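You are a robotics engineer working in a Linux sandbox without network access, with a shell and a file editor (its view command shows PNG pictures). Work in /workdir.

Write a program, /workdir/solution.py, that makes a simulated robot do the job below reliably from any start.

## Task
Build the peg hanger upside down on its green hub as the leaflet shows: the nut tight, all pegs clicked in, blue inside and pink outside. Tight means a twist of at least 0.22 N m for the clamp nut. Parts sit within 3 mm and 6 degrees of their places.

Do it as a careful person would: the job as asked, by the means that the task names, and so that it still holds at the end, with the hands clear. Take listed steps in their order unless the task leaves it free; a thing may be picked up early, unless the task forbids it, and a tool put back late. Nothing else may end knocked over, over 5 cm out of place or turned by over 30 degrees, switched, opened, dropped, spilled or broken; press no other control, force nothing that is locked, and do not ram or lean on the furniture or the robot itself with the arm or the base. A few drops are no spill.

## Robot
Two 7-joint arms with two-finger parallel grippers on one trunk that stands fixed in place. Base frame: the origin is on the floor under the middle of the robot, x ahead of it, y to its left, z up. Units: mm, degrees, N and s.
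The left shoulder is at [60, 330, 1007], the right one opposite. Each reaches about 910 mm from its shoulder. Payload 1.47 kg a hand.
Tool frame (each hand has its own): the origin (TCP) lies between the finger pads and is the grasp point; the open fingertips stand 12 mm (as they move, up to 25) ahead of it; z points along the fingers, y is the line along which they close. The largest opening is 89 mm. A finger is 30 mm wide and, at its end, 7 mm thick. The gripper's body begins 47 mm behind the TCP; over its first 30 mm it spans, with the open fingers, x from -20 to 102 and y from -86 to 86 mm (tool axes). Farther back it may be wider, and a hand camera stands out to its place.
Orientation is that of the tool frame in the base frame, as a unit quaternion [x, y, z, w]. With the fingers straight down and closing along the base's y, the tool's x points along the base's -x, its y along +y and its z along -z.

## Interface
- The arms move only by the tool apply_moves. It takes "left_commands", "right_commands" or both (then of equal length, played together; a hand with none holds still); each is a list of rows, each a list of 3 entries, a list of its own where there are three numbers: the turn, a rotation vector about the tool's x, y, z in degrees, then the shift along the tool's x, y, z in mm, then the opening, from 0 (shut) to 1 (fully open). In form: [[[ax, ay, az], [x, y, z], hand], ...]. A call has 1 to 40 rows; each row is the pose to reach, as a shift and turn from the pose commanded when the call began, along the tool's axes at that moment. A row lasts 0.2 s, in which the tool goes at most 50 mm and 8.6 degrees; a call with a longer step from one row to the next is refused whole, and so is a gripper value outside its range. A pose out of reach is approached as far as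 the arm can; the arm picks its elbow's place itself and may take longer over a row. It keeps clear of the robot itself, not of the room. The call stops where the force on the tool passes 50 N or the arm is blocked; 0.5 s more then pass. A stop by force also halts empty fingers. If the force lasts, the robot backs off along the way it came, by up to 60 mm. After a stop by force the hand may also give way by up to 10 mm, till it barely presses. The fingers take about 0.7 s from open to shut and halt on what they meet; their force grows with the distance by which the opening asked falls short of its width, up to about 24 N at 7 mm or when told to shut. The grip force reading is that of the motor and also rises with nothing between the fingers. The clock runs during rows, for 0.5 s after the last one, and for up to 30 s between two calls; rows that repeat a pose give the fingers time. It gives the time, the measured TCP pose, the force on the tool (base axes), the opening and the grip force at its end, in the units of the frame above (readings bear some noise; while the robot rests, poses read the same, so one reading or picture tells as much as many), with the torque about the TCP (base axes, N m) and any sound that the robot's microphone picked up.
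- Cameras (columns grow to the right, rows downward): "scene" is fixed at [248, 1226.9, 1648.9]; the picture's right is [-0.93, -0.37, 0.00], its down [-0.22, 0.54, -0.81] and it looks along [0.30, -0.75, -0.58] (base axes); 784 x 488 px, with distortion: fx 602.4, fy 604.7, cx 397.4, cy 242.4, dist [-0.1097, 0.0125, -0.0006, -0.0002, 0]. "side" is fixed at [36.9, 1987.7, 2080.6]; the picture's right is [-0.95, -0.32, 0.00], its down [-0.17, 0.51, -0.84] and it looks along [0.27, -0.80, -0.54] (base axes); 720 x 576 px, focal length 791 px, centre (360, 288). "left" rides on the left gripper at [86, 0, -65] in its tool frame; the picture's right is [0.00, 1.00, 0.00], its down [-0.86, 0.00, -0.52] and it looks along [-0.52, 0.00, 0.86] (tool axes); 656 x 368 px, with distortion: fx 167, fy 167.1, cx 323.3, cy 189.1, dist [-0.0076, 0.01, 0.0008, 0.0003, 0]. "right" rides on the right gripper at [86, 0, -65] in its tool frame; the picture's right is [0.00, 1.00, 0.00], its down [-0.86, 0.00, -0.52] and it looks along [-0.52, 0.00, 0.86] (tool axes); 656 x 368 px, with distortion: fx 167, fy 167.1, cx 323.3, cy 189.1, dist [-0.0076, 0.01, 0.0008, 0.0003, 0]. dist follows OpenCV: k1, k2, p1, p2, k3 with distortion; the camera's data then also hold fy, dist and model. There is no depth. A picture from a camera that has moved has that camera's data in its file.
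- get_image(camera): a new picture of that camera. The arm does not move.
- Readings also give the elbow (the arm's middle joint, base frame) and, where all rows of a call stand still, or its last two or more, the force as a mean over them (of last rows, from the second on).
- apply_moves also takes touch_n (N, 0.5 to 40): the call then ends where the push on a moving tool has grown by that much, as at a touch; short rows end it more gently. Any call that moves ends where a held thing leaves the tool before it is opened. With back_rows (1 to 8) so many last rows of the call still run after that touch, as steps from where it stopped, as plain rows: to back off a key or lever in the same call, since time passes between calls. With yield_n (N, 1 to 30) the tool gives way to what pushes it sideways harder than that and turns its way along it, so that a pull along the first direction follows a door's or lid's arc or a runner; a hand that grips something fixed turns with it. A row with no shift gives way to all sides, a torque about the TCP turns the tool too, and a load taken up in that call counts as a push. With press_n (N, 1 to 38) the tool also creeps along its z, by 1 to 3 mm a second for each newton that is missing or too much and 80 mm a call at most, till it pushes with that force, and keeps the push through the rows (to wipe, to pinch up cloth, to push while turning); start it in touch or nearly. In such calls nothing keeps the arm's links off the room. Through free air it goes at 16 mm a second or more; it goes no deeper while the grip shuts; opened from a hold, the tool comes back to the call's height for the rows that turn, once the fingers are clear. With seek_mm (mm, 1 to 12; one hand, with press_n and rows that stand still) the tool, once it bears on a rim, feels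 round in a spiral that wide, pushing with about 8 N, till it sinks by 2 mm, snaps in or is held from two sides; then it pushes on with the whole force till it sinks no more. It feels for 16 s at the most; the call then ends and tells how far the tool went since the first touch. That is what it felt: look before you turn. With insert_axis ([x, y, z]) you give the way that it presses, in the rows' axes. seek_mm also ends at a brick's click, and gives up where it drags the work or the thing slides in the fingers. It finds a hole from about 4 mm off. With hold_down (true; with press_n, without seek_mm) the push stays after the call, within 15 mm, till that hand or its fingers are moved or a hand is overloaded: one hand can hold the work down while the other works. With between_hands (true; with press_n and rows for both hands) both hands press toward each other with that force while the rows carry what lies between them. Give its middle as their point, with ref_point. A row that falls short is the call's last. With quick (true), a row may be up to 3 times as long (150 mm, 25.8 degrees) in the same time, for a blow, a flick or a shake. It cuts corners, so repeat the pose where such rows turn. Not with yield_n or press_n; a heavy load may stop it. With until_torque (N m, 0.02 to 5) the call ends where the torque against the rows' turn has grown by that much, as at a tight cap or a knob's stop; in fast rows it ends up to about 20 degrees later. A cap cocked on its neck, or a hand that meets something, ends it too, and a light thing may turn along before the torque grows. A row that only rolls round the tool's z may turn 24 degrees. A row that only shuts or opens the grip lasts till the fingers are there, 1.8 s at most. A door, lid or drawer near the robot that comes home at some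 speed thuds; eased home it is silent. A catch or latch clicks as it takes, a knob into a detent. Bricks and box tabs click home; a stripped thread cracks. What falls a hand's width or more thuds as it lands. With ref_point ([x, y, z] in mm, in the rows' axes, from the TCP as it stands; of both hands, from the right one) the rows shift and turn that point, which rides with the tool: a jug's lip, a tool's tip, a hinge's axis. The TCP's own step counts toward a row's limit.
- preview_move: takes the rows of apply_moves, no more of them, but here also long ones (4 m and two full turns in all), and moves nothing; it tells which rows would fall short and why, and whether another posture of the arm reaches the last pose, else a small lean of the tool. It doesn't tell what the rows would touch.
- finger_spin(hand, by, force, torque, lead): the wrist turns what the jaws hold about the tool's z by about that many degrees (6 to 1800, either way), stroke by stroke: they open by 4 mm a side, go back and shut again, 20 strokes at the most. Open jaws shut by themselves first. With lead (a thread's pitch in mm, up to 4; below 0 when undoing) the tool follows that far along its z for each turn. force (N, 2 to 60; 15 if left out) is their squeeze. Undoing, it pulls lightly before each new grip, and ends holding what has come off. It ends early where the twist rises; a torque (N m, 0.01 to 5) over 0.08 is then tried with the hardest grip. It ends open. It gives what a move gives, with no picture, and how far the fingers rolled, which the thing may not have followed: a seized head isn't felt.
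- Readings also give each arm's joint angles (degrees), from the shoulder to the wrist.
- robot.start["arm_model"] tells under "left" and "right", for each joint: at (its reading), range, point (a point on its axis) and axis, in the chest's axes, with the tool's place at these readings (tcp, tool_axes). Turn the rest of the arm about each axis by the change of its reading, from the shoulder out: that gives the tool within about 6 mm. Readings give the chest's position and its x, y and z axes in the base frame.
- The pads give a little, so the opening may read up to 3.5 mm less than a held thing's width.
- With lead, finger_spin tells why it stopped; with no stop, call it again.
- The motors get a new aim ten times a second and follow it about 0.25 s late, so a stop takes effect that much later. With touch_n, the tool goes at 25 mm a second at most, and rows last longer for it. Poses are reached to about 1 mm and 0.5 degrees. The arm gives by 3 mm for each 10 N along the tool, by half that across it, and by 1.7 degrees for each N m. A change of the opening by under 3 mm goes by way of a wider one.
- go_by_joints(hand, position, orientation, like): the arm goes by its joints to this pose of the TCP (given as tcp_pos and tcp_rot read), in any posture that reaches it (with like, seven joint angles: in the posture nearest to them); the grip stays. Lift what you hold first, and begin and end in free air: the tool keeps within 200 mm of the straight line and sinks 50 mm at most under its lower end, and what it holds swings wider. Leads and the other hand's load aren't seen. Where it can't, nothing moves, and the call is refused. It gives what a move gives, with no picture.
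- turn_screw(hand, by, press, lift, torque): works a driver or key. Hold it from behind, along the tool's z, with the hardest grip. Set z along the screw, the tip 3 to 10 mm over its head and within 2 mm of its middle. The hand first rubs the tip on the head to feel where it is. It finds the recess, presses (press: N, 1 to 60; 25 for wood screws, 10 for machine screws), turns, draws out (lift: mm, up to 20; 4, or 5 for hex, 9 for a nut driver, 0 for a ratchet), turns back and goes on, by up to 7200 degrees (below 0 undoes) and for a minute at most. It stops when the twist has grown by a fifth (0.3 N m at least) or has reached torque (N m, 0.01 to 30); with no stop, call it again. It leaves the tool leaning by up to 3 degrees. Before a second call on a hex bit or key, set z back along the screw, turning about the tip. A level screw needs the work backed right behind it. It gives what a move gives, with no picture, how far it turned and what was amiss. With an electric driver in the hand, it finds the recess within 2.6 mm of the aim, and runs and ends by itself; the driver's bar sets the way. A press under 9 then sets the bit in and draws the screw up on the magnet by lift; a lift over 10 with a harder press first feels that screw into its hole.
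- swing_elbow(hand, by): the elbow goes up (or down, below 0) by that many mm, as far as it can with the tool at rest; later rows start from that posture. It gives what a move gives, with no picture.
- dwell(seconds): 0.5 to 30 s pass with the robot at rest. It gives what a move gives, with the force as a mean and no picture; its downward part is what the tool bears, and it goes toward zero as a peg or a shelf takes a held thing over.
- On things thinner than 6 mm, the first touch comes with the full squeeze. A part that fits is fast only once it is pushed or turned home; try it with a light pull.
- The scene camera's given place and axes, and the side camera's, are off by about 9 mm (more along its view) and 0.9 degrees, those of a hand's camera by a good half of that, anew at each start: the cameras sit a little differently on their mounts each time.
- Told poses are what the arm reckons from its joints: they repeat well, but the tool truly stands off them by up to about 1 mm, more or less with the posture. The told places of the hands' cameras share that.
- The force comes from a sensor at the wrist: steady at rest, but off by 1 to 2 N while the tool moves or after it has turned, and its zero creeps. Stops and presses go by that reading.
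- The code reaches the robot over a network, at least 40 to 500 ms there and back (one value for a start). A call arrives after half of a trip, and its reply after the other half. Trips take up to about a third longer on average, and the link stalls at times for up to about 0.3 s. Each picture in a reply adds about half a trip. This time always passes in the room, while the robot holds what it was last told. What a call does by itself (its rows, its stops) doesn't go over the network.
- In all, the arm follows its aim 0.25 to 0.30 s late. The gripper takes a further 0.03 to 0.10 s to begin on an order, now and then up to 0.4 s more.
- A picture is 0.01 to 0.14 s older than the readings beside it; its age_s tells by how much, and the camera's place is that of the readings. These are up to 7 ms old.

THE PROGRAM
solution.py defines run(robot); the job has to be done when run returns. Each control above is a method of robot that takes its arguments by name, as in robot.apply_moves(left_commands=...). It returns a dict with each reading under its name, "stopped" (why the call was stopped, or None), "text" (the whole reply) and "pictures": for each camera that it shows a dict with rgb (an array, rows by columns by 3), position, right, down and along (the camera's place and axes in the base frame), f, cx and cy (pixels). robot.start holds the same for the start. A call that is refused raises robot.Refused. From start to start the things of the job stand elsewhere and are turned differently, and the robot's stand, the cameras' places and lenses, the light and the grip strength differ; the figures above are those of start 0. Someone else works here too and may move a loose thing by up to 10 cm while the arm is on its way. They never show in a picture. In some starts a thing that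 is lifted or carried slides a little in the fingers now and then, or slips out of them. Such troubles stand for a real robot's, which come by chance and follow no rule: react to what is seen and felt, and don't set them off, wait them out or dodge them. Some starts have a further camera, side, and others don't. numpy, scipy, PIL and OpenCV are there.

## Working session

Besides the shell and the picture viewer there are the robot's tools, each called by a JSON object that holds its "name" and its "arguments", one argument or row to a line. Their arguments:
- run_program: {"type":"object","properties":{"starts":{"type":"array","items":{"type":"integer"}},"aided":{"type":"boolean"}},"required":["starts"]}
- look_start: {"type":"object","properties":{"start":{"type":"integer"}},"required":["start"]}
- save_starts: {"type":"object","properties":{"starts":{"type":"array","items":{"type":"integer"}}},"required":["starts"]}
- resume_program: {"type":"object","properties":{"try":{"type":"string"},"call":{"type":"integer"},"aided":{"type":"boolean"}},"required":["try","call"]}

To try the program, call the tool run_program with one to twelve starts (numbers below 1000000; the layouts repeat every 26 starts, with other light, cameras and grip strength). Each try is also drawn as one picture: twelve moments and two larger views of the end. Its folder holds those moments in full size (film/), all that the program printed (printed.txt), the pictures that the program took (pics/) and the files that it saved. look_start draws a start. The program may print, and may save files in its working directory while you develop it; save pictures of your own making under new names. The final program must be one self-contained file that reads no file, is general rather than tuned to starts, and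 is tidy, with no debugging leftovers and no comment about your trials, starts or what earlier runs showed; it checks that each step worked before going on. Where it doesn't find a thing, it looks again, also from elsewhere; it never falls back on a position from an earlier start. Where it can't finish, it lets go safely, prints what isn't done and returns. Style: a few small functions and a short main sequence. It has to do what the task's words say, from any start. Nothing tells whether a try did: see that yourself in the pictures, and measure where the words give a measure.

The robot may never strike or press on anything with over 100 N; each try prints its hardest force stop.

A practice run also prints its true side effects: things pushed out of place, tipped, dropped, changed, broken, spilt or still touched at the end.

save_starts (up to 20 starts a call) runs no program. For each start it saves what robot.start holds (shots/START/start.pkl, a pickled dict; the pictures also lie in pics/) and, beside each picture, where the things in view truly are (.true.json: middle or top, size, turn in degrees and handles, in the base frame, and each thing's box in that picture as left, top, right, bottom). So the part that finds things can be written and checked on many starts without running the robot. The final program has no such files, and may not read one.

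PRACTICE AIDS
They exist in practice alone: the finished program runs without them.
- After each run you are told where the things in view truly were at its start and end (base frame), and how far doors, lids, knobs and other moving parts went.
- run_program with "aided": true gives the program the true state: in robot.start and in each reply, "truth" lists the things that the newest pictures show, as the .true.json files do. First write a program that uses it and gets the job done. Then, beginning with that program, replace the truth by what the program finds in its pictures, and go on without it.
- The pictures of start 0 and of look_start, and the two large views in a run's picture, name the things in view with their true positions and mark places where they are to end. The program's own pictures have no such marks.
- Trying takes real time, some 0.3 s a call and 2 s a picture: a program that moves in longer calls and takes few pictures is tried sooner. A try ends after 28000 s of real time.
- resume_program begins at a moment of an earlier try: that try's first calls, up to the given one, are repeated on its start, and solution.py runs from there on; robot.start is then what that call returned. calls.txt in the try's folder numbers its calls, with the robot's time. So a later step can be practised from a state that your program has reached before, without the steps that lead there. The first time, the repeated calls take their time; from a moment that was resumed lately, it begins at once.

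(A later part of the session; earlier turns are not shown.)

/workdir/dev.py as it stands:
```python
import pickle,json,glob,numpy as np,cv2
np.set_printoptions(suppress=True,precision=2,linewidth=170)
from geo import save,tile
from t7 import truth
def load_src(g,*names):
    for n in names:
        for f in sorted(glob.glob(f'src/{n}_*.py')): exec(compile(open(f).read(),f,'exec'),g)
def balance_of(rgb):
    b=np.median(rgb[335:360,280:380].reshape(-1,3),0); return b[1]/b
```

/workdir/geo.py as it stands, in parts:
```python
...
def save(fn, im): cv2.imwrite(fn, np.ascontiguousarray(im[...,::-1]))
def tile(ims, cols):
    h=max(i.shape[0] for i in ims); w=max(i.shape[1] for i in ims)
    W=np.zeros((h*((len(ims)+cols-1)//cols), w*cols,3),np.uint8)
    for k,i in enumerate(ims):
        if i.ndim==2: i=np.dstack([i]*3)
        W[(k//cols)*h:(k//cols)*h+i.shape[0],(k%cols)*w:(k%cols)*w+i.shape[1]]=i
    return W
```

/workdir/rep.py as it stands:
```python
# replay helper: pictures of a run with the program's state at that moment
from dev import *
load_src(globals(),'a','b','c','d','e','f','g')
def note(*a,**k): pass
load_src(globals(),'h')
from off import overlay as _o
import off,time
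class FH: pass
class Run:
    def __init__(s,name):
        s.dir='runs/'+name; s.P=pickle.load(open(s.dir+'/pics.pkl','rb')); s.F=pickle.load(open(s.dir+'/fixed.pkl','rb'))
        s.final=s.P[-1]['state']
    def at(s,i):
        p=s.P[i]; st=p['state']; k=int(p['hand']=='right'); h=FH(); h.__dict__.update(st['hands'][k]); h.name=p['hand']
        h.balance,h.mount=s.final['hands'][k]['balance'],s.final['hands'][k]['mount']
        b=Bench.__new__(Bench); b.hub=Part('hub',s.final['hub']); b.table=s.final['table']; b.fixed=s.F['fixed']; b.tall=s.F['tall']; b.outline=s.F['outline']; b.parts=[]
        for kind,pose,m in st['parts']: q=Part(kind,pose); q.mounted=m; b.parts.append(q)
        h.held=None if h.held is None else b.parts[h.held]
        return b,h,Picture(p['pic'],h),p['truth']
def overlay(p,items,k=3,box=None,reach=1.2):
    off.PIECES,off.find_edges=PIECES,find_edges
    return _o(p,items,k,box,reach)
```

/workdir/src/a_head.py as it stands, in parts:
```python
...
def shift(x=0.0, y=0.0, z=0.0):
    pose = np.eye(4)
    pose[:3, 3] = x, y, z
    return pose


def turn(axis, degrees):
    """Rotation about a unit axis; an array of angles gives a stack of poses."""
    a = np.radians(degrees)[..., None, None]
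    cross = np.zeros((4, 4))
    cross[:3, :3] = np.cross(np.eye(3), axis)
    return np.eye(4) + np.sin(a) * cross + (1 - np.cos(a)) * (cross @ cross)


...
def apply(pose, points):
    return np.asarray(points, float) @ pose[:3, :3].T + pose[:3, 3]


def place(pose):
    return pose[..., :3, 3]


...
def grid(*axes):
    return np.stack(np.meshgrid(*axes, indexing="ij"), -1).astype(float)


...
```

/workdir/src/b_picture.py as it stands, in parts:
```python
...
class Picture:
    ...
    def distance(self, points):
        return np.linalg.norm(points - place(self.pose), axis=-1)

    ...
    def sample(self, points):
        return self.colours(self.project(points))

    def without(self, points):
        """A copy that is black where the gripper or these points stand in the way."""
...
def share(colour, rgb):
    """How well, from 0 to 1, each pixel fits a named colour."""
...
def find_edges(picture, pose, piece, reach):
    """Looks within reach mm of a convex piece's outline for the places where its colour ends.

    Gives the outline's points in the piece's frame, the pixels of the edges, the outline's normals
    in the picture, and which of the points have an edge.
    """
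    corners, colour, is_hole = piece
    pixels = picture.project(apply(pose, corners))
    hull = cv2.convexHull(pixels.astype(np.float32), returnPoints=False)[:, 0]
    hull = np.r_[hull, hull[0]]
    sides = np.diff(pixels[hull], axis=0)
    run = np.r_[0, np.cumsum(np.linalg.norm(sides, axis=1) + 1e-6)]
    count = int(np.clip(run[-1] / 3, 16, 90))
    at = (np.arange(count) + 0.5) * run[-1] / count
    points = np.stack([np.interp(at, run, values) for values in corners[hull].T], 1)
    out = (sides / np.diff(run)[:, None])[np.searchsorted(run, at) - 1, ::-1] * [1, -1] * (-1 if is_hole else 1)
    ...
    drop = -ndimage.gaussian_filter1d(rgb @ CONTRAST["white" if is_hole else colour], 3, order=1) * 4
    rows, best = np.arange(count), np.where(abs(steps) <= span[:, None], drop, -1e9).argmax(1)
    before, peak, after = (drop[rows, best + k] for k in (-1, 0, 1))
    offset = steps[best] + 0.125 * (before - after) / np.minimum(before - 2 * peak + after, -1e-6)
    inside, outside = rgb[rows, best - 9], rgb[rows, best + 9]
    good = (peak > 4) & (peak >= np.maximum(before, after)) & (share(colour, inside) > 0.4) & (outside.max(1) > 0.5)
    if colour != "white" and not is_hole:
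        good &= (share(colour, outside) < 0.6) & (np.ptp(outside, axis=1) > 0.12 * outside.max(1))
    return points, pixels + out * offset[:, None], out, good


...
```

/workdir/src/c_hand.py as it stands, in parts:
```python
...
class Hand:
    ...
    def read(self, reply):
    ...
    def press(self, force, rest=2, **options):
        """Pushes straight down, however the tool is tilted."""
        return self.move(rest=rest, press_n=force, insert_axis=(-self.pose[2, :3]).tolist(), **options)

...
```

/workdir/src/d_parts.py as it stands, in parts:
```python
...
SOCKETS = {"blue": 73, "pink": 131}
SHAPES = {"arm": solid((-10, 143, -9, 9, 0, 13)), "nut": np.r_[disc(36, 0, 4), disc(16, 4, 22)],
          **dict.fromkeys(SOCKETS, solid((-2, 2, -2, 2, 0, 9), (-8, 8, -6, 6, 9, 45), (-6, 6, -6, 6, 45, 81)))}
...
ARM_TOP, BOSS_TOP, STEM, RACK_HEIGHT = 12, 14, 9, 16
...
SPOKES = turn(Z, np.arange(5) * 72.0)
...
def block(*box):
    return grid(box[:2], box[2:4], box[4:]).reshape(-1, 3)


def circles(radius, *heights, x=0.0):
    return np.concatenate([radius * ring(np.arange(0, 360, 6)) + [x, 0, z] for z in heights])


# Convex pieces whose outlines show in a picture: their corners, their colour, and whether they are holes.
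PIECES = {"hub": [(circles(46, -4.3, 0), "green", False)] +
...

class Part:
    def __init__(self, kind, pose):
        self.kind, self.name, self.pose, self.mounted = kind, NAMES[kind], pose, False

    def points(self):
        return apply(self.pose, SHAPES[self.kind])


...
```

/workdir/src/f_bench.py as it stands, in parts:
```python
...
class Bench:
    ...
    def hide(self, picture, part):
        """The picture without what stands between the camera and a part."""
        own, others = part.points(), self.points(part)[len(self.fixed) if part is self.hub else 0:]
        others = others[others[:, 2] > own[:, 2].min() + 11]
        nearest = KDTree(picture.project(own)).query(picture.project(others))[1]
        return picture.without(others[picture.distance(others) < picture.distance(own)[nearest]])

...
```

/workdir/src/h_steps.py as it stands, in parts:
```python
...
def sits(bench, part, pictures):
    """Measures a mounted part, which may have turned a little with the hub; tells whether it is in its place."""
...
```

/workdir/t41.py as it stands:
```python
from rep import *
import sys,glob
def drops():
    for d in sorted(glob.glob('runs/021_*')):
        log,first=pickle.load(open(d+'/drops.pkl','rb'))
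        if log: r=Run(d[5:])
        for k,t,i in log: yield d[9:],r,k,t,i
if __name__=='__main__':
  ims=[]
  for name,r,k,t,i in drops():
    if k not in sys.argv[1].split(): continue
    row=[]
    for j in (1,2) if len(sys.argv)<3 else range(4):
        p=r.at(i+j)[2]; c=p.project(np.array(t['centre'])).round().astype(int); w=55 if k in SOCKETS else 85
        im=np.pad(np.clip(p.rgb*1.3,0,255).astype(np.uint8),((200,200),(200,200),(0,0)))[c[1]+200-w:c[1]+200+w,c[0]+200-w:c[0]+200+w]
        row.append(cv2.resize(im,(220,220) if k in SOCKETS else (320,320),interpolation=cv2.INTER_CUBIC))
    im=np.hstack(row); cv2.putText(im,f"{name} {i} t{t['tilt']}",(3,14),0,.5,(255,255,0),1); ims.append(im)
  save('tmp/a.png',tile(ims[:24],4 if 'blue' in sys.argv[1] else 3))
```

```bash
cd /workdir; grep -n -m1 -B8 -A3 "get through" runs/027_start22/trace.txt | cut -c1-240; grep -c REFUSED runs/027_*/trace.txt | tr '\n' ' '; echo; grep -n -A22 "PLAN pink.*goal \[80" runs/027_start16/trace.txt | cut -c1-200 | tail -32
```

```text
163-149 286.9 apply l 8r {'touch_n': 5} [801.7, 281.3, 750.2] F [0.3, 0.0, 0.4] w 28.0  
164-150 288.3 apply l 1r  [801.7, 281.4, 750.4] F [0.3, 0.0, 0.1] w 18.0  
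165-151 291.5 apply l 10r  [802.0, 280.3, 830.8] F [0.4, -0.5, 0.2] w 18.0  
166-152 293.4 apply l 3r  [801.7, 279.8, 905.4] F [-0.2, -0.4, 0.3] w 18.0  
167-153 295.6 go_by l   [802.5, 216.8, 898.4] F [0.1, -0.7, -0.3] w 18.0  
168-154 297.8 go_by l   [799.6, 152.8, 896.6] F [0.1, -0.4, -1.1] w 18.0  
169-155 300.0 go_by l   [792.0, 88.1, 896.0] F [0.0, 0.4, -0.6] w 18.0  
170-REFUSED go_by_joints left [778.1864683829776, 20.29058658740945, 899.3225993924918] {} it found no way there; nothing moved
171:   # TROUBLE the hand didn't get through
172-156 302.6 go_by l   [718.5, 119.1, 849.7] F [0.0, -0.7, -0.8] w 18.0  
173-157 304.5 go_by l   [636.4, 138.8, 830.1] F [0.4, -0.3, -0.3] w 18.0  
174-158 306.4 apply l 4r  [636.4, 137.4, 770.9] F [0.2, -0.7, -0.4] w 18.0  
runs/027_start0/trace.txt:0 runs/027_start1/trace.txt:0 runs/027_start11/trace.txt:0 runs/027_start12/trace.txt:0 runs/027_start16/trace.txt:0 runs/027_start2/trace.txt:0 runs/027_start20/trace.txt:0 runs/027_start22/trace.txt:5 runs/027_start23/trace.txt:0 runs/027_start3/trace.txt:0 runs/027_start7/trace.txt:0 runs/027_start9/trace.txt:0 
507:   # PLAN pink left at [ 579.7 -234.5  727.6] grip [ 0.  0. 54.] tilt 24 side 0 slant [-0. -0. -0.] exit [0. 0. 0.] goal [800.7  53.  799.1  -0.4]
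508-429 875.4 apply l 2r  [691.8, 202.6, 965.9] F [0.1, -0.2, -0.3] w 26.0  cpu 1.6
509-430 877.2 go_by l   [687.4, 105.4, 938.1] F [0.2, -1.0, 0.2] w 26.0  
510-431 879.7 go_by l   [673.0, 3.6, 930.0] F [0.6, -1.2, 0.4] w 26.0  
511-432 881.5 go_by l   [639.6, -109.1, 939.9] F [0.6, -1.0, 0.2] w 26.0  
512-433 883.1 go_by l   [576.8, -231.2, 966.4] F [0.8, -0.5, -0.1] w 26.0  
513-434 885.4 apply l 7r  [579.7, -234.8, 840.9] F [0.7, -0.5, -0.5] w 26.0  
514-435 pic left 81 
515-   # last look pink [0.02, 0.63, 0.0, 0.0, 0.0, 0.0] [0.7] ERR [-0.3  1.1  0.9] yaw -3.5 tilt 0
516-436 889.4 apply l 15r {'touch_n': 5} [580.0, -234.5, 782.2] F [-0.1, 0.0, 0.2] w 26.0  
517-437 890.5 apply l 1r  [579.9, -234.5, 782.2] F [0.0, -0.1, 0.0] w 12.3  
518-438 893.2 apply l 10r  [580.1, -232.7, 861.8] F [0.0, -0.2, -0.4] w 12.3  
519-439 895.3 apply l 2r  [580.7, -234.9, 923.2] F [0.4, 0.1, -0.2] w 12.1  
520-440 896.7 go_by l   [771.3, 53.4, 921.5] F [0.2, 0.7, -0.3] w 12.1  
521-441 898.0 apply l 3r  [770.7, 52.5, 879.3] F [-0.2, -0.2, 0.0] w 12.1  
522-442 pic left 82 
523-   # in hand pink ERR [-0.6 -0.5 -0. ] yaw 0.9 tilt 0
524-   # socket [0.35, 0.82, 0.0, 0.0, 0.0, 0.0] [0.75] [-30.0, 0.21, 25.0]
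525-443 900.3 apply l 6r  [801.1, 54.0, 868.9] F [0.2, 0.0, -0.1] w 12.1  
526-444 904.9 apply l 21r {'touch_n': 5} [800.9, 53.6, 854.2] F [-1.5, -0.6, 0.0] w 12.1 ['heard: snap', 'stopped in row 19 (left hand): TOUCH'] 
527-445 905.8 apply l 1r {'touch_n': 6} [800.9, 53.6, 854.2] F [-2.3, -0.5, -1.1] w 12.1  
528-446 907.2 apply l 4r {'touch_n': 6} [800.8, 49.2, 854.4] F [-1.1, 0.3, -1.4] w 12.1 ['heard: pop'] 
529-447 908.4 apply l 1r {'touch_n': 6} [801.2, 50.1, 855.4] F [-3.6, 0.7, 0.6] w 12.1  
```

```bash
cd /workdir
python - <<'EOF'
import re,glob,numpy as np
for f in sorted(glob.glob('runs/027*/trace.txt')):
    out=[]
    for l in open(f):
        m=re.search(r'in hand (\w+) ERR \[(.*?)\] yaw (\S+) tilt (\S+)',l)
        if m:
            e=np.array(m.group(2).split(),float)
            if abs(e).max()>2 or float(m.group(4))>1: out.append(f"{m.group(1)} {e} t{m.group(4)}")
        m=re.search(r'in hand \[(.*?)\] \[(.*?)\] ERR \[(.*?)\] yaw (\S+) tilt (\S+)',l)
        if m:
            d=np.array(m.group(1).split(','),float); e=np.array(m.group(3).split(),float)
            if abs(d).max()>2.5 or abs(e).max()>2 or float(m.group(5))>1: out.append(f"arm {d} {e} t{m.group(5)}")
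    t=open(f).read()
    print(f[9:-10],'pops',t.count('pop'),'seeks',t.count('seek_mm'),'aside',t.count('goal None'),out)
EOF
grep -n -B3 -A3 "nut isn't" runs/027_start7/trace.txt | cut -c1-200; grep -A1 "# survey" runs/027_start7/trace.txt | grep -o "nut [^;]*"
```

```text
start0 pops 3 seeks 0 aside 0 ['blue [0.9 0.8 2.3] t1']
start1 pops 3 seeks 1 aside 0 ['arm [-1.43  0.61  1.2  -0.    1.42 -0.38] [0.5 0.4 0.7] t2', 'pink [ 0.4 -2.5 -0.5] t0', 'pink [ 0.9 -0.6  3. ] t0']
start11 pops 0 seeks 3 aside 1 ['arm [ 2.31  0.08 -2.41  0.    0.92  0.01] [-5.1  0.7  1.2] t1', 'arm [ 6.03  1.04 -7.21 -0.    1.51  0.1 ] [-14.7   1.4   2.2] t1', 'arm [ 2.72 -0.13 -0.76  0.    1.89 -0.15] [-18.3   1.1   2.1] t0']
start12 pops 0 seeks 1 aside 0 []
start16 pops 4 seeks 2 aside 0 ['arm [ 0.12  0.79  2.82  0.   -0.01  6.22] [ 0.8 -0.1  1.1] t8', 'arm [-2.46 -0.61  3.12 -0.    4.43 -4.39] [ 0.4  0.8 -2. ] t1']
start2 pops 0 seeks 0 aside 0 ['arm [-0.2  -0.89  2.89  0.   -0.78  0.03] [-1.2  0.4  1.4] t1', 'blue [-0.1 -0.6  2.5] t0']
start20 pops 3 seeks 3 aside 0 ['arm [-0.71 -0.5   2.12  0.   -0.03 -2.15] [ 0.4 -1.   0.5] t3', 'blue [0.  0.7 2.1] t0']
start22 pops 0 seeks 1 aside 0 ['arm [-0.29 -0.18  0.16 -0.    1.27 -0.01] [-0.5 -0.   0.8] t2', 'arm [-1.09  0.51  4.16  0.01  2.64  0.28] [-0.7  0.3  1.1] t3']
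start23 pops 0 seeks 0 aside 1 ['arm [ 0.26  1.35  0.67  0.   -0.12 -0.12] [-1.1  0.7  1.1] t5']
start3 pops 0 seeks 2 aside 0 ['arm [ 1.7  -0.63  0.07 -0.03  0.37 -0.3 ] [-1.3  1.2  1.3] t5']
start7 pops 3 seeks 3 aside 2 ['arm [-0.93  1.04  3.31  0.    0.3   0.34] [-0.5  1.3 -0.2] t10', 'arm [-6.73  1.86  4.88 -0.73 11.45  5.54] [-0.5 -0.9 -6.6] t2', 'nut [ 0.2 -0.4  4.6] t1', 'blue [-0.6 -0.6  2.1] t0']
start9 pops 4 seeks 0 aside 1 []
309-271 470.0 apply l 4r  [564.6, 18.1, 787.0] F [0.2, -0.6, 0.0] w 46.0  
310-272 pic left 53 
311-   # last look nut [0.73, -0.1, 0.0, 0.0, 0.0, 0.0] [0.56, 0.25] ERR [-0.2 -0.2  0.2] yaw -97.0 tilt 0
312:   # TROUBLE the clamp nut isn't where it was
313-273 472.0 apply l 3r  [564.1, 18.8, 846.4] F [0.0, -0.5, 0.0] w 46.0  
314-274 473.7 go_by l   [580.0, 73.4, 870.5] F [0.0, -0.4, 0.1] w 46.0  
315-275 475.4 go_by l   [591.3, 170.2, 910.4] F [-0.1, -0.9, 0.1] w 46.0 ['JOINTS [-3.0, 0.0, 2.0, -0.0, -5.0, 0.0, 4.0]'] 
nut [572, 21, 0]
nut [572, 21, 0]
nut [572, 21, 0]
```

```bash
cd /workdir; grep -h "pop" runs/027*/trace.txt | awk '{print $3,$6,$7}' | sort | uniq -c; grep -c pop runs/020*/trace.txt runs/01[568]*/trace.txt | grep -v ":0"; grep -h -o "heard: [a-z, ]*" runs/02[07]*/trace.txt | sort | uniq -c; grep -n -A14 "PLAN arm" runs/027_start11/trace.txt | grep -v "go_by\| pic " | cut -c1-210 | tail -42
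```

```text
      1 apply [515.4, 242.7,
      1 apply [516.4, -41.5,
      1 apply [564.1, -10.0,
      1 apply [800.7, 48.7,
     16 apply {'touch_n': 6}
runs/016_start0/trace.txt:1
     20 heard: pop
    188 heard: snap
      2 heard: thud
223-214 343.6 apply l 1r  [811.3, 233.8, 749.2] F [-0.4, -0.3, -0.2] w 18.0  
224-215 346.3 apply l 10r  [811.2, 233.3, 829.5] F [-0.1, -0.1, -0.1] w 18.0  
225-216 347.5 apply l 2r  [811.0, 233.8, 859.2] F [-0.1, -0.3, -0.5] w 18.0  
228-219 352.2 apply l 2r  [719.0, 82.0, 842.6] F [0.0, -0.4, -0.1] w 18.0  
--
238:   # PLAN arm left at [525.5 282.1 720.5] grip [52.   0.   2.5] tilt 0 side 0 slant [-0.  0. -0.] exit [0. 0. 0.] goal [ 670.7  -15.5  794.  -144. ]
239-226 361.1 apply l 1r  [719.0, 81.0, 856.3] F [0.0, 0.0, -0.5] w 28.1  cpu 1.3
242-229 366.1 apply l 5r  [575.7, 269.4, 774.9] F [-0.1, 0.4, -0.2] w 28.1  
244-   # last look arm [0.15, -0.47, 0.0, 0.0, 0.0, 0.24] [0.99, 1.0, 1.0, 1.0] ERR [ 0.3 -0.4  0.5] yaw -0.0 tilt 0
245-231 368.6 apply l 8r {'touch_n': 5} [576.0, 270.2, 746.8] F [-0.2, -0.1, 0.3] w 28.1  
246-232 369.7 apply l 1r  [576.0, 270.2, 746.9] F [0.1, -0.3, 0.4] w 18.0  
247-233 372.4 apply l 10r  [576.1, 270.1, 826.8] F [-0.2, 0.0, -0.4] w 18.0  
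248-234 373.6 apply l 2r  [575.3, 270.1, 872.1] F [-0.3, -0.3, -0.2] w 18.0  
251-237 378.5 apply l 3r  [628.1, -45.7, 839.8] F [0.1, -0.4, -0.1] w 18.0  
--
261:   # PLAN arm left at [833.2 285.4 720.5] grip [52.   0.  11.3] tilt 36 side 180 slant [  0.  -0. -30.] exit [0. 0. 0.] goal [720.4   0.7 794.   -0. ]
262-244 387.3 apply l 2r  [628.8, -45.6, 875.9] F [-0.3, -0.3, 0.2] w 28.1  cpu 1.1
264-246 391.0 apply l 6r  [825.8, 323.5, 779.4] F [0.3, 0.4, 0.4] w 48.1  
266-   # last look arm [-0.72, 0.93, 0.0, 0.0, 0.0, 0.15] [0.76, 1.0, 0.94, 0.0] ERR [-0.6 -0.8  0.5] yaw -0.3 tilt 0
267-248 393.7 apply l 9r {'touch_n': 5} [824.3, 325.1, 751.3] F [-0.2, 0.0, -0.1] w 48.1  
268-249 395.1 apply l 1r  [824.7, 324.6, 752.0] F [-0.3, -0.5, 2.2] w 18.0  
269-250 397.7 apply l 10r  [823.9, 324.1, 830.0] F [-0.4, 0.0, -0.3] w 18.0  
270-251 399.4 apply l 1r  [824.1, 323.9, 858.7] F [-0.3, -0.1, -0.5] w 18.0  
272-253 402.8 apply l 2r  [758.9, 0.6, 848.4] F [-0.3, -0.2, -0.3] w 18.0  
274-   # in hand [2.31, 0.08, -2.41, 0.0, 0.92, 0.01] [0.31, 0.69, 0.44, 0.5] ERR [-5.1  0.7  1.2] yaw 0.1 tilt 1
275-   # host [0.76, 0.15, 0.0, 0.0, 0.0, -0.0] [0.12, 0.0, 0.27, 0.0, 0.0, 0.24]
--
301:   # PLAN arm left at [498.3 322.  720.5] grip [52.   0.   2.5] tilt 0 side 180 slant [-0.  0.  0.] exit [0. 0. 0.] goal [670.7  16.9 794.  144. ]
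302-275 479.5 apply l 1r  [773.3, -0.5, 857.5] F [0.0, 0.1, 0.1] w 28.1  
305-278 484.0 apply l 5r  [497.1, 373.9, 774.5] F [-0.1, -0.1, 0.1] w 28.1  
307-   # last look arm [-0.29, 0.43, 0.0, 0.0, 0.0, -0.12] [0.99, 1.0, 1.0, 1.0] ERR [0.2 0.2 0.5] yaw -0.4 tilt 0
308-280 486.5 apply l 8r {'touch_n': 5} [496.8, 373.5, 747.6] F [-0.5, -0.1, 0.2] w 28.1  
309-281 487.5 apply l 1r  [496.7, 373.5, 747.4] F [-0.3, -0.2, 0.1] w 18.0  
310-282 490.2 apply l 10r  [498.0, 374.4, 827.4] F [-0.2, -0.2, -0.3] w 18.0  
311-283 491.3 apply l 2r  [497.2, 374.2, 856.7] F [-0.1, 0.0, -0.2] w 18.0  
314-286 495.9 apply l 2r  [628.8, 47.2, 840.9] F [0.0, 0.1, -0.1] w 18.0  
--
625:   # PLAN arm left at [757.1 118.6 720.5] grip [92.   0.   2.5] tilt 0 side 180 slant [-5.  0. -0.] exit [-51.1  29.8   0. ] goal None
630-586 952.9 apply l 4r  [665.8, 120.0, 776.1] F [-0.5, 0.0, -0.4] w 28.1  
632-   # last look arm [-1.09, -3.18, 0.0, 0.0, 0.0, 0.13] [0.21, 0.06, 0.0, 0.25] ERR [ 0.7  0.8 -1.5] yaw -0.0 tilt 90
633-   # TROUBLE the hanger arm isn't where it was
634-588 954.1 apply l 1r  [665.4, 120.1, 791.1] F [-0.2, 0.0, -1.0] w 28.1  
```

```bash
cd /workdir; sed -n 273,300p runs/027_start11/trace.txt | cut -c1-250; grep -n -B3 -A2 "apply \[5[16].*pop\|apply \[800.*pop" runs/027*/trace.txt | head -0; for f in runs/027*/trace.txt; do grep -B3 "pop" $f | grep -B3 -v touch_n | grep -B3 pop | cut -c1-150; done | head -24; grep -B3 -A2 pop runs/016_start0/trace.txt | cut -c1-200
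```

```text
254 pic left 54 
   # in hand [2.31, 0.08, -2.41, 0.0, 0.92, 0.01] [0.31, 0.69, 0.44, 0.5] ERR [-5.1  0.7  1.2] yaw 0.1 tilt 1
   # host [0.76, 0.15, 0.0, 0.0, 0.0, -0.0] [0.12, 0.0, 0.27, 0.0, 0.0, 0.24]
255 406.1 apply l 14r {'touch_n': 3} [762.5, 1.2, 837.5] F [-0.2, -0.1, 1.0] w 18.0 ['stopped in row 9 (left hand): TOUCH'] 
256 423.3 apply l 3r {'press_n': 3, 'seek_mm': 3} [761.7, -2.5, 837.1] F [0.3, -0.4, 2.6] w 18.0 ['the left tool went since the first touch: [-1.0, -3.6, -0.6]'] 
257 424.4 apply l 2r  [761.2, -2.1, 856.6] F [0.2, -0.4, 0.0] w 18.0  
258 425.3 apply l 1r  [761.7, -2.8, 863.8] F [0.6, -0.2, -0.4] w 18.0  
259 426.2 go_by l   [761.9, 0.7, 865.4] F [0.3, -0.2, -0.1] w 18.0  
260 427.2 apply l 2r  [761.3, 0.3, 844.2] F [0.1, 0.1, 0.0] w 18.0  
261 pic left 55 
   # in hand [6.03, 1.04, -7.21, -0.0, 1.51, 0.1] [0.35, 0.69, 0.38, 0.44] ERR [-14.7   1.4   2.2] yaw -0.1 tilt 1
   # host [0.49, -0.06, 0.0, 0.0, 0.0, -0.0] [0.1, 0.0, 0.24, 0.0, 0.0, 0.22]
262 431.4 apply l 15r {'touch_n': 3} [770.8, -0.1, 827.2] F [0.0, -0.1, 0.4] w 18.0 ['stopped in row 14 (left hand): TOUCH'] 
263 448.6 apply l 3r {'press_n': 3, 'seek_mm': 3} [772.6, -0.2, 825.9] F [1.4, -3.1, 2.5] w 18.0 ['the left tool went since the first touch: [1.9, -0.1, -1.2]'] 
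264 449.9 apply l 3r  [773.1, 2.0, 843.5] F [0.1, -0.4, 0.1] w 18.0  
265 451.0 apply l 1r  [773.3, 2.3, 858.7] F [-0.1, -0.4, 0.4] w 18.0  
266 451.9 go_by l   [770.5, -0.6, 858.3] F [-0.1, -0.4, -0.2] w 18.0  
267 453.0 apply l 2r  [770.3, -0.9, 843.1] F [-0.1, -0.3, -0.4] w 18.0  
268 pic left 56 
   # in hand [2.72, -0.13, -0.76, 0.0, 1.89, -0.15] [0.32, 0.62, 0.31, 0.5] ERR [-18.3   1.1   2.1] yaw 0.1 tilt 0
   # host [0.41, -0.05, 0.0, 0.0, 0.0, -0.0] [0.07, 0.0, 0.08, 0.0, 0.0, 0.19]
269 456.6 apply l 12r {'touch_n': 3} [772.6, 0.3, 827.9] F [-0.1, -0.1, 0.0] w 18.0 ['stopped in row 11 (left hand): TOUCH'] 
270 472.6 apply l 3r {'press_n': 3, 'seek_mm': 3} [780.0, -1.7, 825.4] F [1.5, -0.6, 1.5] w 18.0 ['the left tool went since the first touch: [7.0, -1.9, -2.1]', 'stopped in row 3 (left hand): it sank and bears again, or is held from two sides'] 
271 474.9 apply l 8r  [778.9, 0.5, 827.1] F [13.7, -3.5, 0.6] w 18.0  
272 476.7 apply l 1r  [779.3, 0.7, 826.6] F [-0.1, -0.1, 0.2] w 28.1  
273 477.8 apply l 2r  [773.4, -0.7, 848.1] F [-0.2, 0.0, -0.1] w 28.1  
274 pic left 57 
   # sits arm 1 [11.15, -1.19, 0.33, 0.0, 0.0, 1.78] [0.64, 0.31, 0.81, 0.69] ERR [-14.   -0.5   0.3] yaw -0.2 tilt 0
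381 795.8 apply l 7r  [800.0, 107.6, 867.6] F [0.1, 0.0, -0.3] w 12.2  
382 800.4 apply l 21r {'touch_n': 5} [800.1, 106.0, 852.4] F [0.3, 0.0, 0.6] w 12.2 ['heard: snap', 'stopped in row 19 (left hand): TOUCH'] 
383 801.7 apply l 3r {'touch_n': 6} [800.0, 103.0, 852.6] F [0.4, -0.2, -0.2] w 12.2  
384 803.4 apply l 5r {'touch_n': 6} [800.3, 96.7, 852.3] F [-0.5, -0.1, 0.0] w 12.2 ['heard: pop'] 
--
   # socket [-0.46, -0.64, 0.0, 0.0, 0.0, 0.0] [1.0] [8.11, -5.85, 25.0]
424 875.9 apply r 3r  [513.3, 191.0, 866.8] F [0.0, -0.2, 0.3] w 12.2  
425 880.4 apply r 21r {'touch_n': 5} [514.2, 191.2, 852.9] F [0.2, 0.4, 0.9] w 12.2 ['heard: snap', 'stopped in row 19 (right hand): TOUCH'] 
426 881.4 apply r 1r {'touch_n': 6} [513.5, 189.7, 852.9] F [0.2, 0.3, -0.1] w 12.2 ['heard: pop'] 
   # socket [-1.04, 2.37, 0.0, 0.0, 0.0, 0.0] [1.0] [-8.11, -5.85, 25.0]
352 761.5 apply r 4r  [563.5, -9.6, 867.6] F [0.0, -0.4, 0.4] w 12.2  
353 766.2 apply r 21r {'touch_n': 5} [564.1, -9.9, 853.0] F [0.2, 0.2, 0.4] w 12.2 ['heard: snap', 'stopped in row 20 (right hand): TOUCH'] 
354 767.4 apply r 1r  [564.1, -10.0, 852.9] F [-0.1, 0.1, -0.3] w 26.3 ['heard: pop'] 
--
384 822.9 apply r 22r {'touch_n': 5} [686.6, 201.2, 868.8] F [-0.2, -0.1, 0.2] w 11.9 ['stopped in row 14 (right hand): TOUCH'] 
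385 825.7 apply r 3r {'press_n': 4, 'seek_mm': 3} [686.6, 200.9, 861.1] F [-0.3, -1.1, 1.0] w 11.9 ['the right tool went since the first touch: [-0.2,
386 826.9 apply r 2r {'touch_n': 6} [689.3, 199.7, 861.0] F [0.3, 0.1, -0.1] w 11.9  
387 828.5 apply r 4r {'touch_n': 6} [693.3, 198.7, 861.2] F [-0.2, -0.1, 0.0] w 11.9 ['heard: pop'] 
--
407 864.1 apply l 1r {'touch_n': 6} [801.2, 53.5, 853.2] F [0.5, -0.7, 0.3] w 11.9  
408 865.9 apply l 5r {'touch_n': 6} [800.9, 48.9, 853.1] F [-1.3, 3.4, 1.1] w 11.9  
409 866.8 apply l 1r {'touch_n': 6} [800.9, 49.1, 853.1] F [-0.3, 1.6, -0.1] w 11.9  
410 868.0 apply l 1r  [800.7, 48.7, 853.1] F [-0.1, -0.1, 0.0] w 26.3 ['heard: pop'] 
443 900.3 apply l 6r  [801.1, 54.0, 868.9] F [0.2, 0.0, -0.1] w 12.1  
570 1297.8 apply l 1r  [483.5, -79.1, 774.0] F [0.4, -0.3, -0.1] w 12.2  
571 1300.6 apply l 10r  [482.9, -79.0, 854.8] F [0.0, -0.2, -0.1] w 12.2  
572 1302.5 apply l 4r  [483.4, -79.8, 959.3] F [-0.4, -0.2, 0.2] w 12.2  
573 1304.3 go_by l   [690.6, 252.6, 960.1] F [-0.3, 0.0, 0.1] w 12.2 ['heard: pop'] 
574 1306.0 apply l 5r  [692.2, 249.6, 884.9] F [-1.6, 1.0, 15.3] w 12.2  
575 pic left 121 
```

```bash
cd /workdir; export OMP_NUM_THREADS=1; cat off.py | head -40; cat > t43.py <<'EOF'
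from rep import *
ims=[]
for name,i in (('027_start11',54),('027_start11',55)):
    b,h,p,t=Run(name).at(i)
    q=b.hide(p,h.held)
    ims.append(overlay(q,[(h.held.pose,'arm')],3,(200,60,450,330),reach=2.5))
save('tmp/a.png',np.hstack(ims))
EOF
python t43.py; grep -n "in hand \[-6.7" -B3 -A6 runs/027_start7/trace.txt | cut -c1-220
```

```text
from dev import *
load_src(globals(),'a','b','c','d','e')
import time
def layout(s):
    th,h=truth(s); hub=flat(h[0]+.5,h[1],793.5); P=[]
    for t in th:
        c=t['centre']
        if t['name']=='hanger arm': P.append(Part('arm',flat(c[0],c[1],720,t['yaw'])@shift(-66.5)))
        if t['name']=='clamp nut': P.append(Part('nut',flat(c[0],c[1],720)))
        if t['name']=='swivel peg': P.append(Part('peg',flat(c[0],c[1],727)))
    return hub,P
class FH:
    def __init__(s,rgb):
        rgb=rgb.reshape(-1,3); s.balance=TABLE_BROWN/np.median(rgb[rgb[:,0]>1.3*rgb[:,2]+3],0); s.mount=np.zeros(6)
def logs(s):
    out={}
    for n in('left','right'):
        L=pickle.load(open(f'runs/005_start{s}/{n}_log.pkl','rb')); h=FH(L[0]['pic']['rgb'])
        out[n]=(h,{t:[Picture(l['pic'],h) for l in L if l['tag']==t] for t in('survey','cal','rack','arms')})
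    return out
def overlay(p,items,k=3,box=None,reach=1.2):
    im=cv2.resize(np.clip(p.rgb*1.2,0,255).astype(np.uint8),None,fx=k,fy=k,interpolation=cv2.INTER_CUBIC); U=[]
    for pose,kind in items:
        for pc in PIECES[kind]:
            pts,px,out,good=find_edges(p,pose,pc,reach); uv=p.project(apply(pose,pts)); U.append(uv)
            for a,b,o,g in zip(uv,px,out,good):
                c=(255,0,0) if not g else (255,255,0) if abs((a-b)@o)<.8 else (255,0,255)
                cv2.circle(im,tuple(np.round(((a+.5)*k-.5)*16).astype(int).tolist()),14,c,-1,cv2.LINE_AA,4)
    if box:
        c=(np.concatenate(U).mean(0)*k).astype(int); im=np.pad(im,((box,box),(box,box),(0,0))); c=np.clip(c,0,[im.shape[1]-2*box,im.shape[0]-2*box]); im=im[c[1]:c[1]+2*box,c[0]:c[0]+2*box]
    return im
253-229 396.4 go_by l   [614.5, 57.9, 875.7] F [-0.3, 0.1, -0.1] w 18.8  
254-230 398.6 apply l 3r  [614.8, 56.1, 844.8] F [0.0, 0.0, -0.3] w 18.8  
255-231 pic left 45 
256:   # in hand [-6.73, 1.86, 4.88, -0.73, 11.45, 5.54] [0.39, 1.0, 0.12, 0.25] ERR [-0.5 -0.9 -6.6] yaw 0.7 tilt 2
257-   # host [0.66, -0.25, 0.0, 0.0, 0.0, -0.0] [0.52, 0.3, 0.4, 0.01, 0.24, 0.48]
258-232 403.2 apply l 12r {'touch_n': 3} [619.1, 55.9, 835.2] F [-0.9, 0.0, 0.1] w 18.4 ['stopped in row 12 (left hand): TOUCH'] 
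259-233 404.3 apply l 2r  [619.6, 56.0, 835.6] F [-4.0, 0.1, 0.7] w 18.4  
260-234 405.6 apply l 1r  [621.7, 56.6, 835.4] F [-0.2, 0.0, 0.1] w 28.4  
261-235 406.9 apply l 2r  [620.9, 56.2, 860.5] F [-0.1, 0.0, 0.0] w 28.0  
262-236 pic left 46 Traceback (most recent call last):
  File "/workdir/t43.py", line 6, in <module>
    ims.append(overlay(q,[(h.held.pose,'arm')],3,(200,60,450,330),reach=2.5))
               ~~~~~~~^^^^^^^^^^^^^^^^^^^^^^^^^^^^^^^^^^^^^^^^^^^^^^^^^^^^^^
  File "/workdir/rep.py", line 22, in overlay
    return _o(p,items,k,box,reach)
  File "/workdir/off.py", line 30, in overlay
    c=(np.concatenate(U).mean(0)*k).astype(int); im=np.pad(im,((box,box),(box,box),(0,0))); c=np.clip(c,0,[im.shape[1]-2*box,im.shape[0]-2*box]); im=im[c[1]:c[1]+2*box,c[0]:c[0]+2*box]
                                                    ~~~~~~^^^^^^^^^^^^^^^^^^^^^^^^^^^^^^^^
    pad_width = np.asarray(pad_width)
ValueError: setting an array element with a sequence. The requested array has an inhomogeneous shape after 2 dimensions. The detected shape was (3, 2) + inhomogeneous part.
```

View /workdir/tmp/a.png

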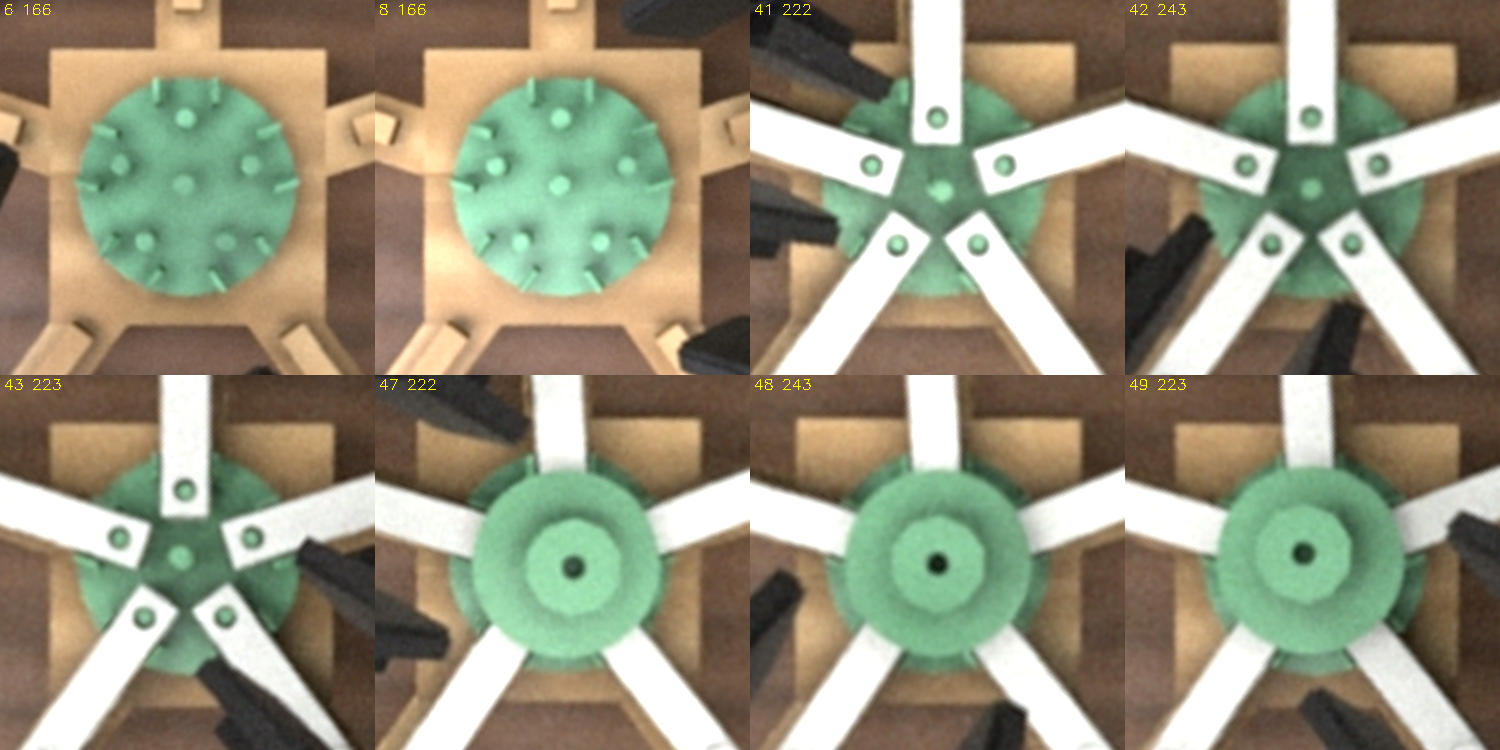

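```bash
cd /workdir; export OMP_NUM_THREADS=1; cat > t43.py <<'EOF'
from rep import *
ims=[]
for name,i in (('027_start11',54),('027_start7',45)):
    b,h,p,t=Run(name).at(i)
    q=b.hide(p,h.held)
    ims.append(overlay(q,[(h.held.pose,'arm')],3,360,reach=2.5))
save('tmp/a.png',np.hstack(ims))
EOF
python t43.py && echo ok
```

```text
ok
```

View /workdir/tmp/a.png

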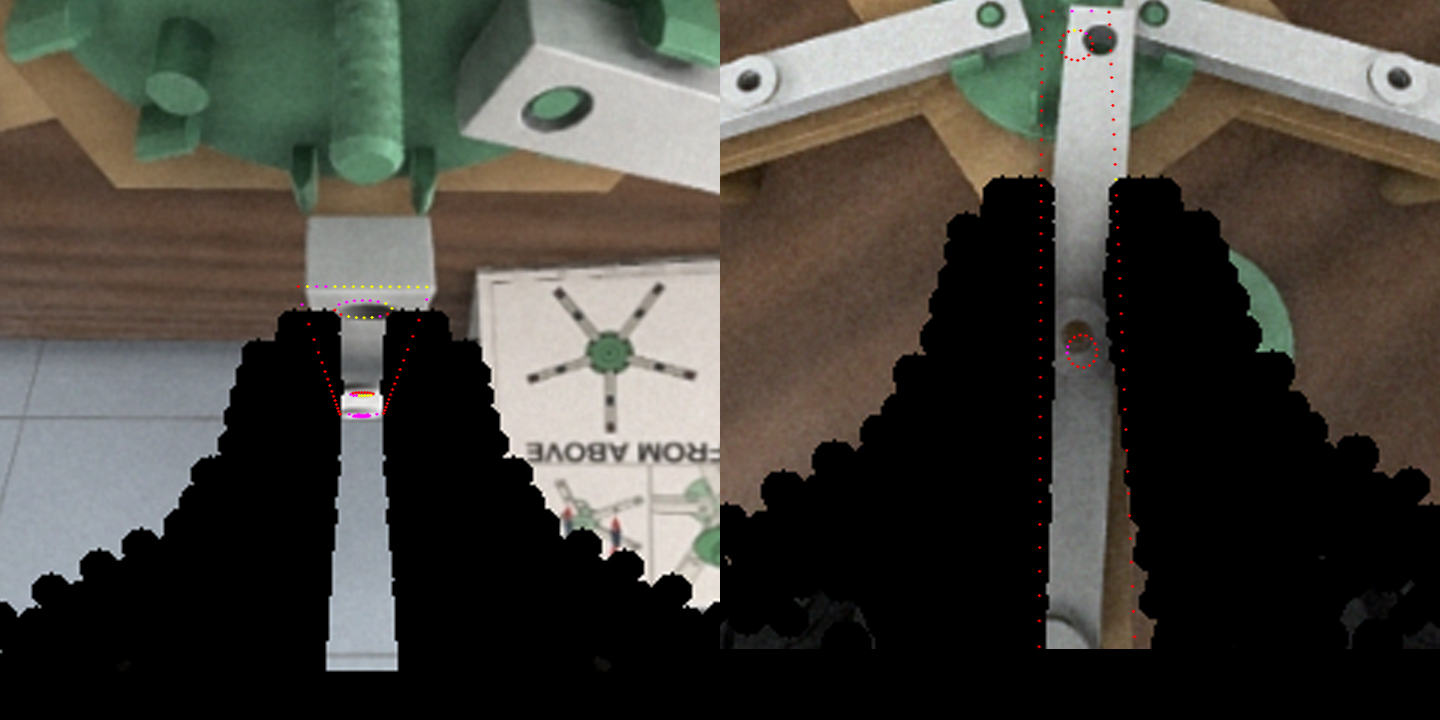

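```bash
cd /workdir; export OMP_NUM_THREADS=1
mkdir -p old; cp -r src old/v2
python - <<'EOF'
s=open('src/b_picture.py').read()
s=s.replace('''    corners, colour, is_hole = piece
''','''    corners, colour, normal, is_hole = piece
''')
s=s.replace('''    return points, pixels + out''','''    if normal is not None:
        good &= (place(picture.pose) - apply(pose, points)) @ pose[:3, :3] @ normal > 0.35 * picture.distance(apply(pose, points))
    return points, pixels + out''')
open('src/b_picture.py','w').write(s)
s=open('src/d_parts.py').read()
a=s.index('# Convex pieces'); b=s.index('class Part')
s=s[:a]+'''# The convex pieces whose outlines show on an upright part, and on one that may lie in any way; flat ones have a normal.
Piece = namedtuple("Piece", "corners colour normal is_hole", defaults=(None, False))
PIECES = {"hub": [Piece(circles(46, -4.3, 0), "green")] + [Piece(apply(spoke, block(80, 175, -14, 14, -17, -6.3)), "wood") for spoke in SPOKES],
          "arm": [Piece(block(-10, 143, -9, 9, ARM_TOP, ARM_TOP), "white", Z), Piece(circles(4.35, ARM_TOP), "white", Z, True)] +
                 [Piece(circles(3.2, BOSS_TOP, x=x), "white", Z, True) for x in SOCKETS.values()],
          "nut": [Piece(circles(36, 0, 4), "green"), Piece(circles(3.5, 22), "green", Z, True)],
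          "socket": [Piece(circles(3.2, STEM), "white", Z, True)],
          **{colour: [Piece(np.r_[circles(6.7, STEM, 12), block(-8.5, 8.5, -6, 6, 23, 23), block(-3.5, 3.5, -6, 6, 80.3, 80.3)], colour)]
             for colour in SOCKETS}}
ALL_PIECES = {"arm": PIECES["arm"] + [Piece(block(-10, 143, -9, 9, 0, 0), "white", -Z), Piece(circles(4.35, 0), "white", -Z, True)] +
                     [Piece(block(-10, 143, y, y, 0, ARM_TOP), "white", np.sign(y) * Y) for y in (-9, 9)] +
                     [Piece(circles(3.2, 0, x=x), "white", -Z, True) for x in SOCKETS.values()] +
                     [Piece(circles(8, ARM_TOP, BOSS_TOP, x=x), "white") for x in SOCKETS.values()],
              "nut": PIECES["nut"] + [Piece(circles(16.7, 4, 22), "green"), Piece(circles(3.5, 0), "green", -Z, True)],
              **{colour: PIECES[colour] + [Piece(circles(2.8, 0, STEM), colour)] for colour in SOCKETS}}
COLOURS = {kind: pieces[0].colour for kind, pieces in ALL_PIECES.items()}

# The frame in a part's middle, with x along its length.
MIDDLES = {"arm": shift(66.5, 0, 6), "nut": shift(z=6), **dict.fromkeys(SOCKETS, shift(z=41) @ turn(Y, -90))}


'''+s[b:]
open('src/d_parts.py','w').write(s)
EOF
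cat > t44.py <<'EOF'
# carving test on the drop data
from t41 import *
def carve(pictures, points, colour, prior):
    total, weights = 0, prior
    for picture in pictures:
        rgb = picture.sample(points); miss = share("table", rgb); hit = share(colour, rgb) * (1 - miss)
        total, weights = total + hit - miss, weights + np.maximum(hit + miss, 0.3 * (rgb.max(-1) > 1))
    return total / weights
ims=[]
for name,r,k,t,i in drops():
    if k not in sys.argv[1].split(): continue
    A=[r.at(i+j) for j in range(4)]; b=A[0][0]; c=np.array(t['centre'])
    known=np.concatenate([p.points() for p in b.parts if p.kind==k]+[np.zeros((0,3))]+([apply(b.hub.pose,SHAPES['hub'])] if k=='nut' else []))
    P=[a[2].without(known) for a in A]
    pts=grid(c[0]+np.arange(-100,100,2.5),c[1]+np.arange(-100,100,2.5),b.table+np.arange(1,130,2.5))
    s=carve(P,pts,COLOURS[k],0.5)
    f=lambda m: cv2.resize((np.clip(m,0,1)*255).astype(np.uint8),None,fx=2,fy=2,interpolation=cv2.INTER_NEAREST)
    g=lambda m: np.dstack([f(m),f(np.where(m>0.65,m,m*.4)),f(np.where(m>0.65,m,m*.4))])
    im=np.vstack([g(s.max(2)),g(s.max(0).T[::-1])]); cv2.putText(im,f"{name} {i} t{t['tilt']} z{c[2]:.0f}",(3,12),0,.4,(255,255,0),1); ims.append(np.pad(im,((1,1),(1,1),(0,0)),constant_values=90))
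print(len(ims)); save('tmp/a.png',tile(ims[:40],10))
EOF
python t44.py "blue pink"
```

```text
31
```

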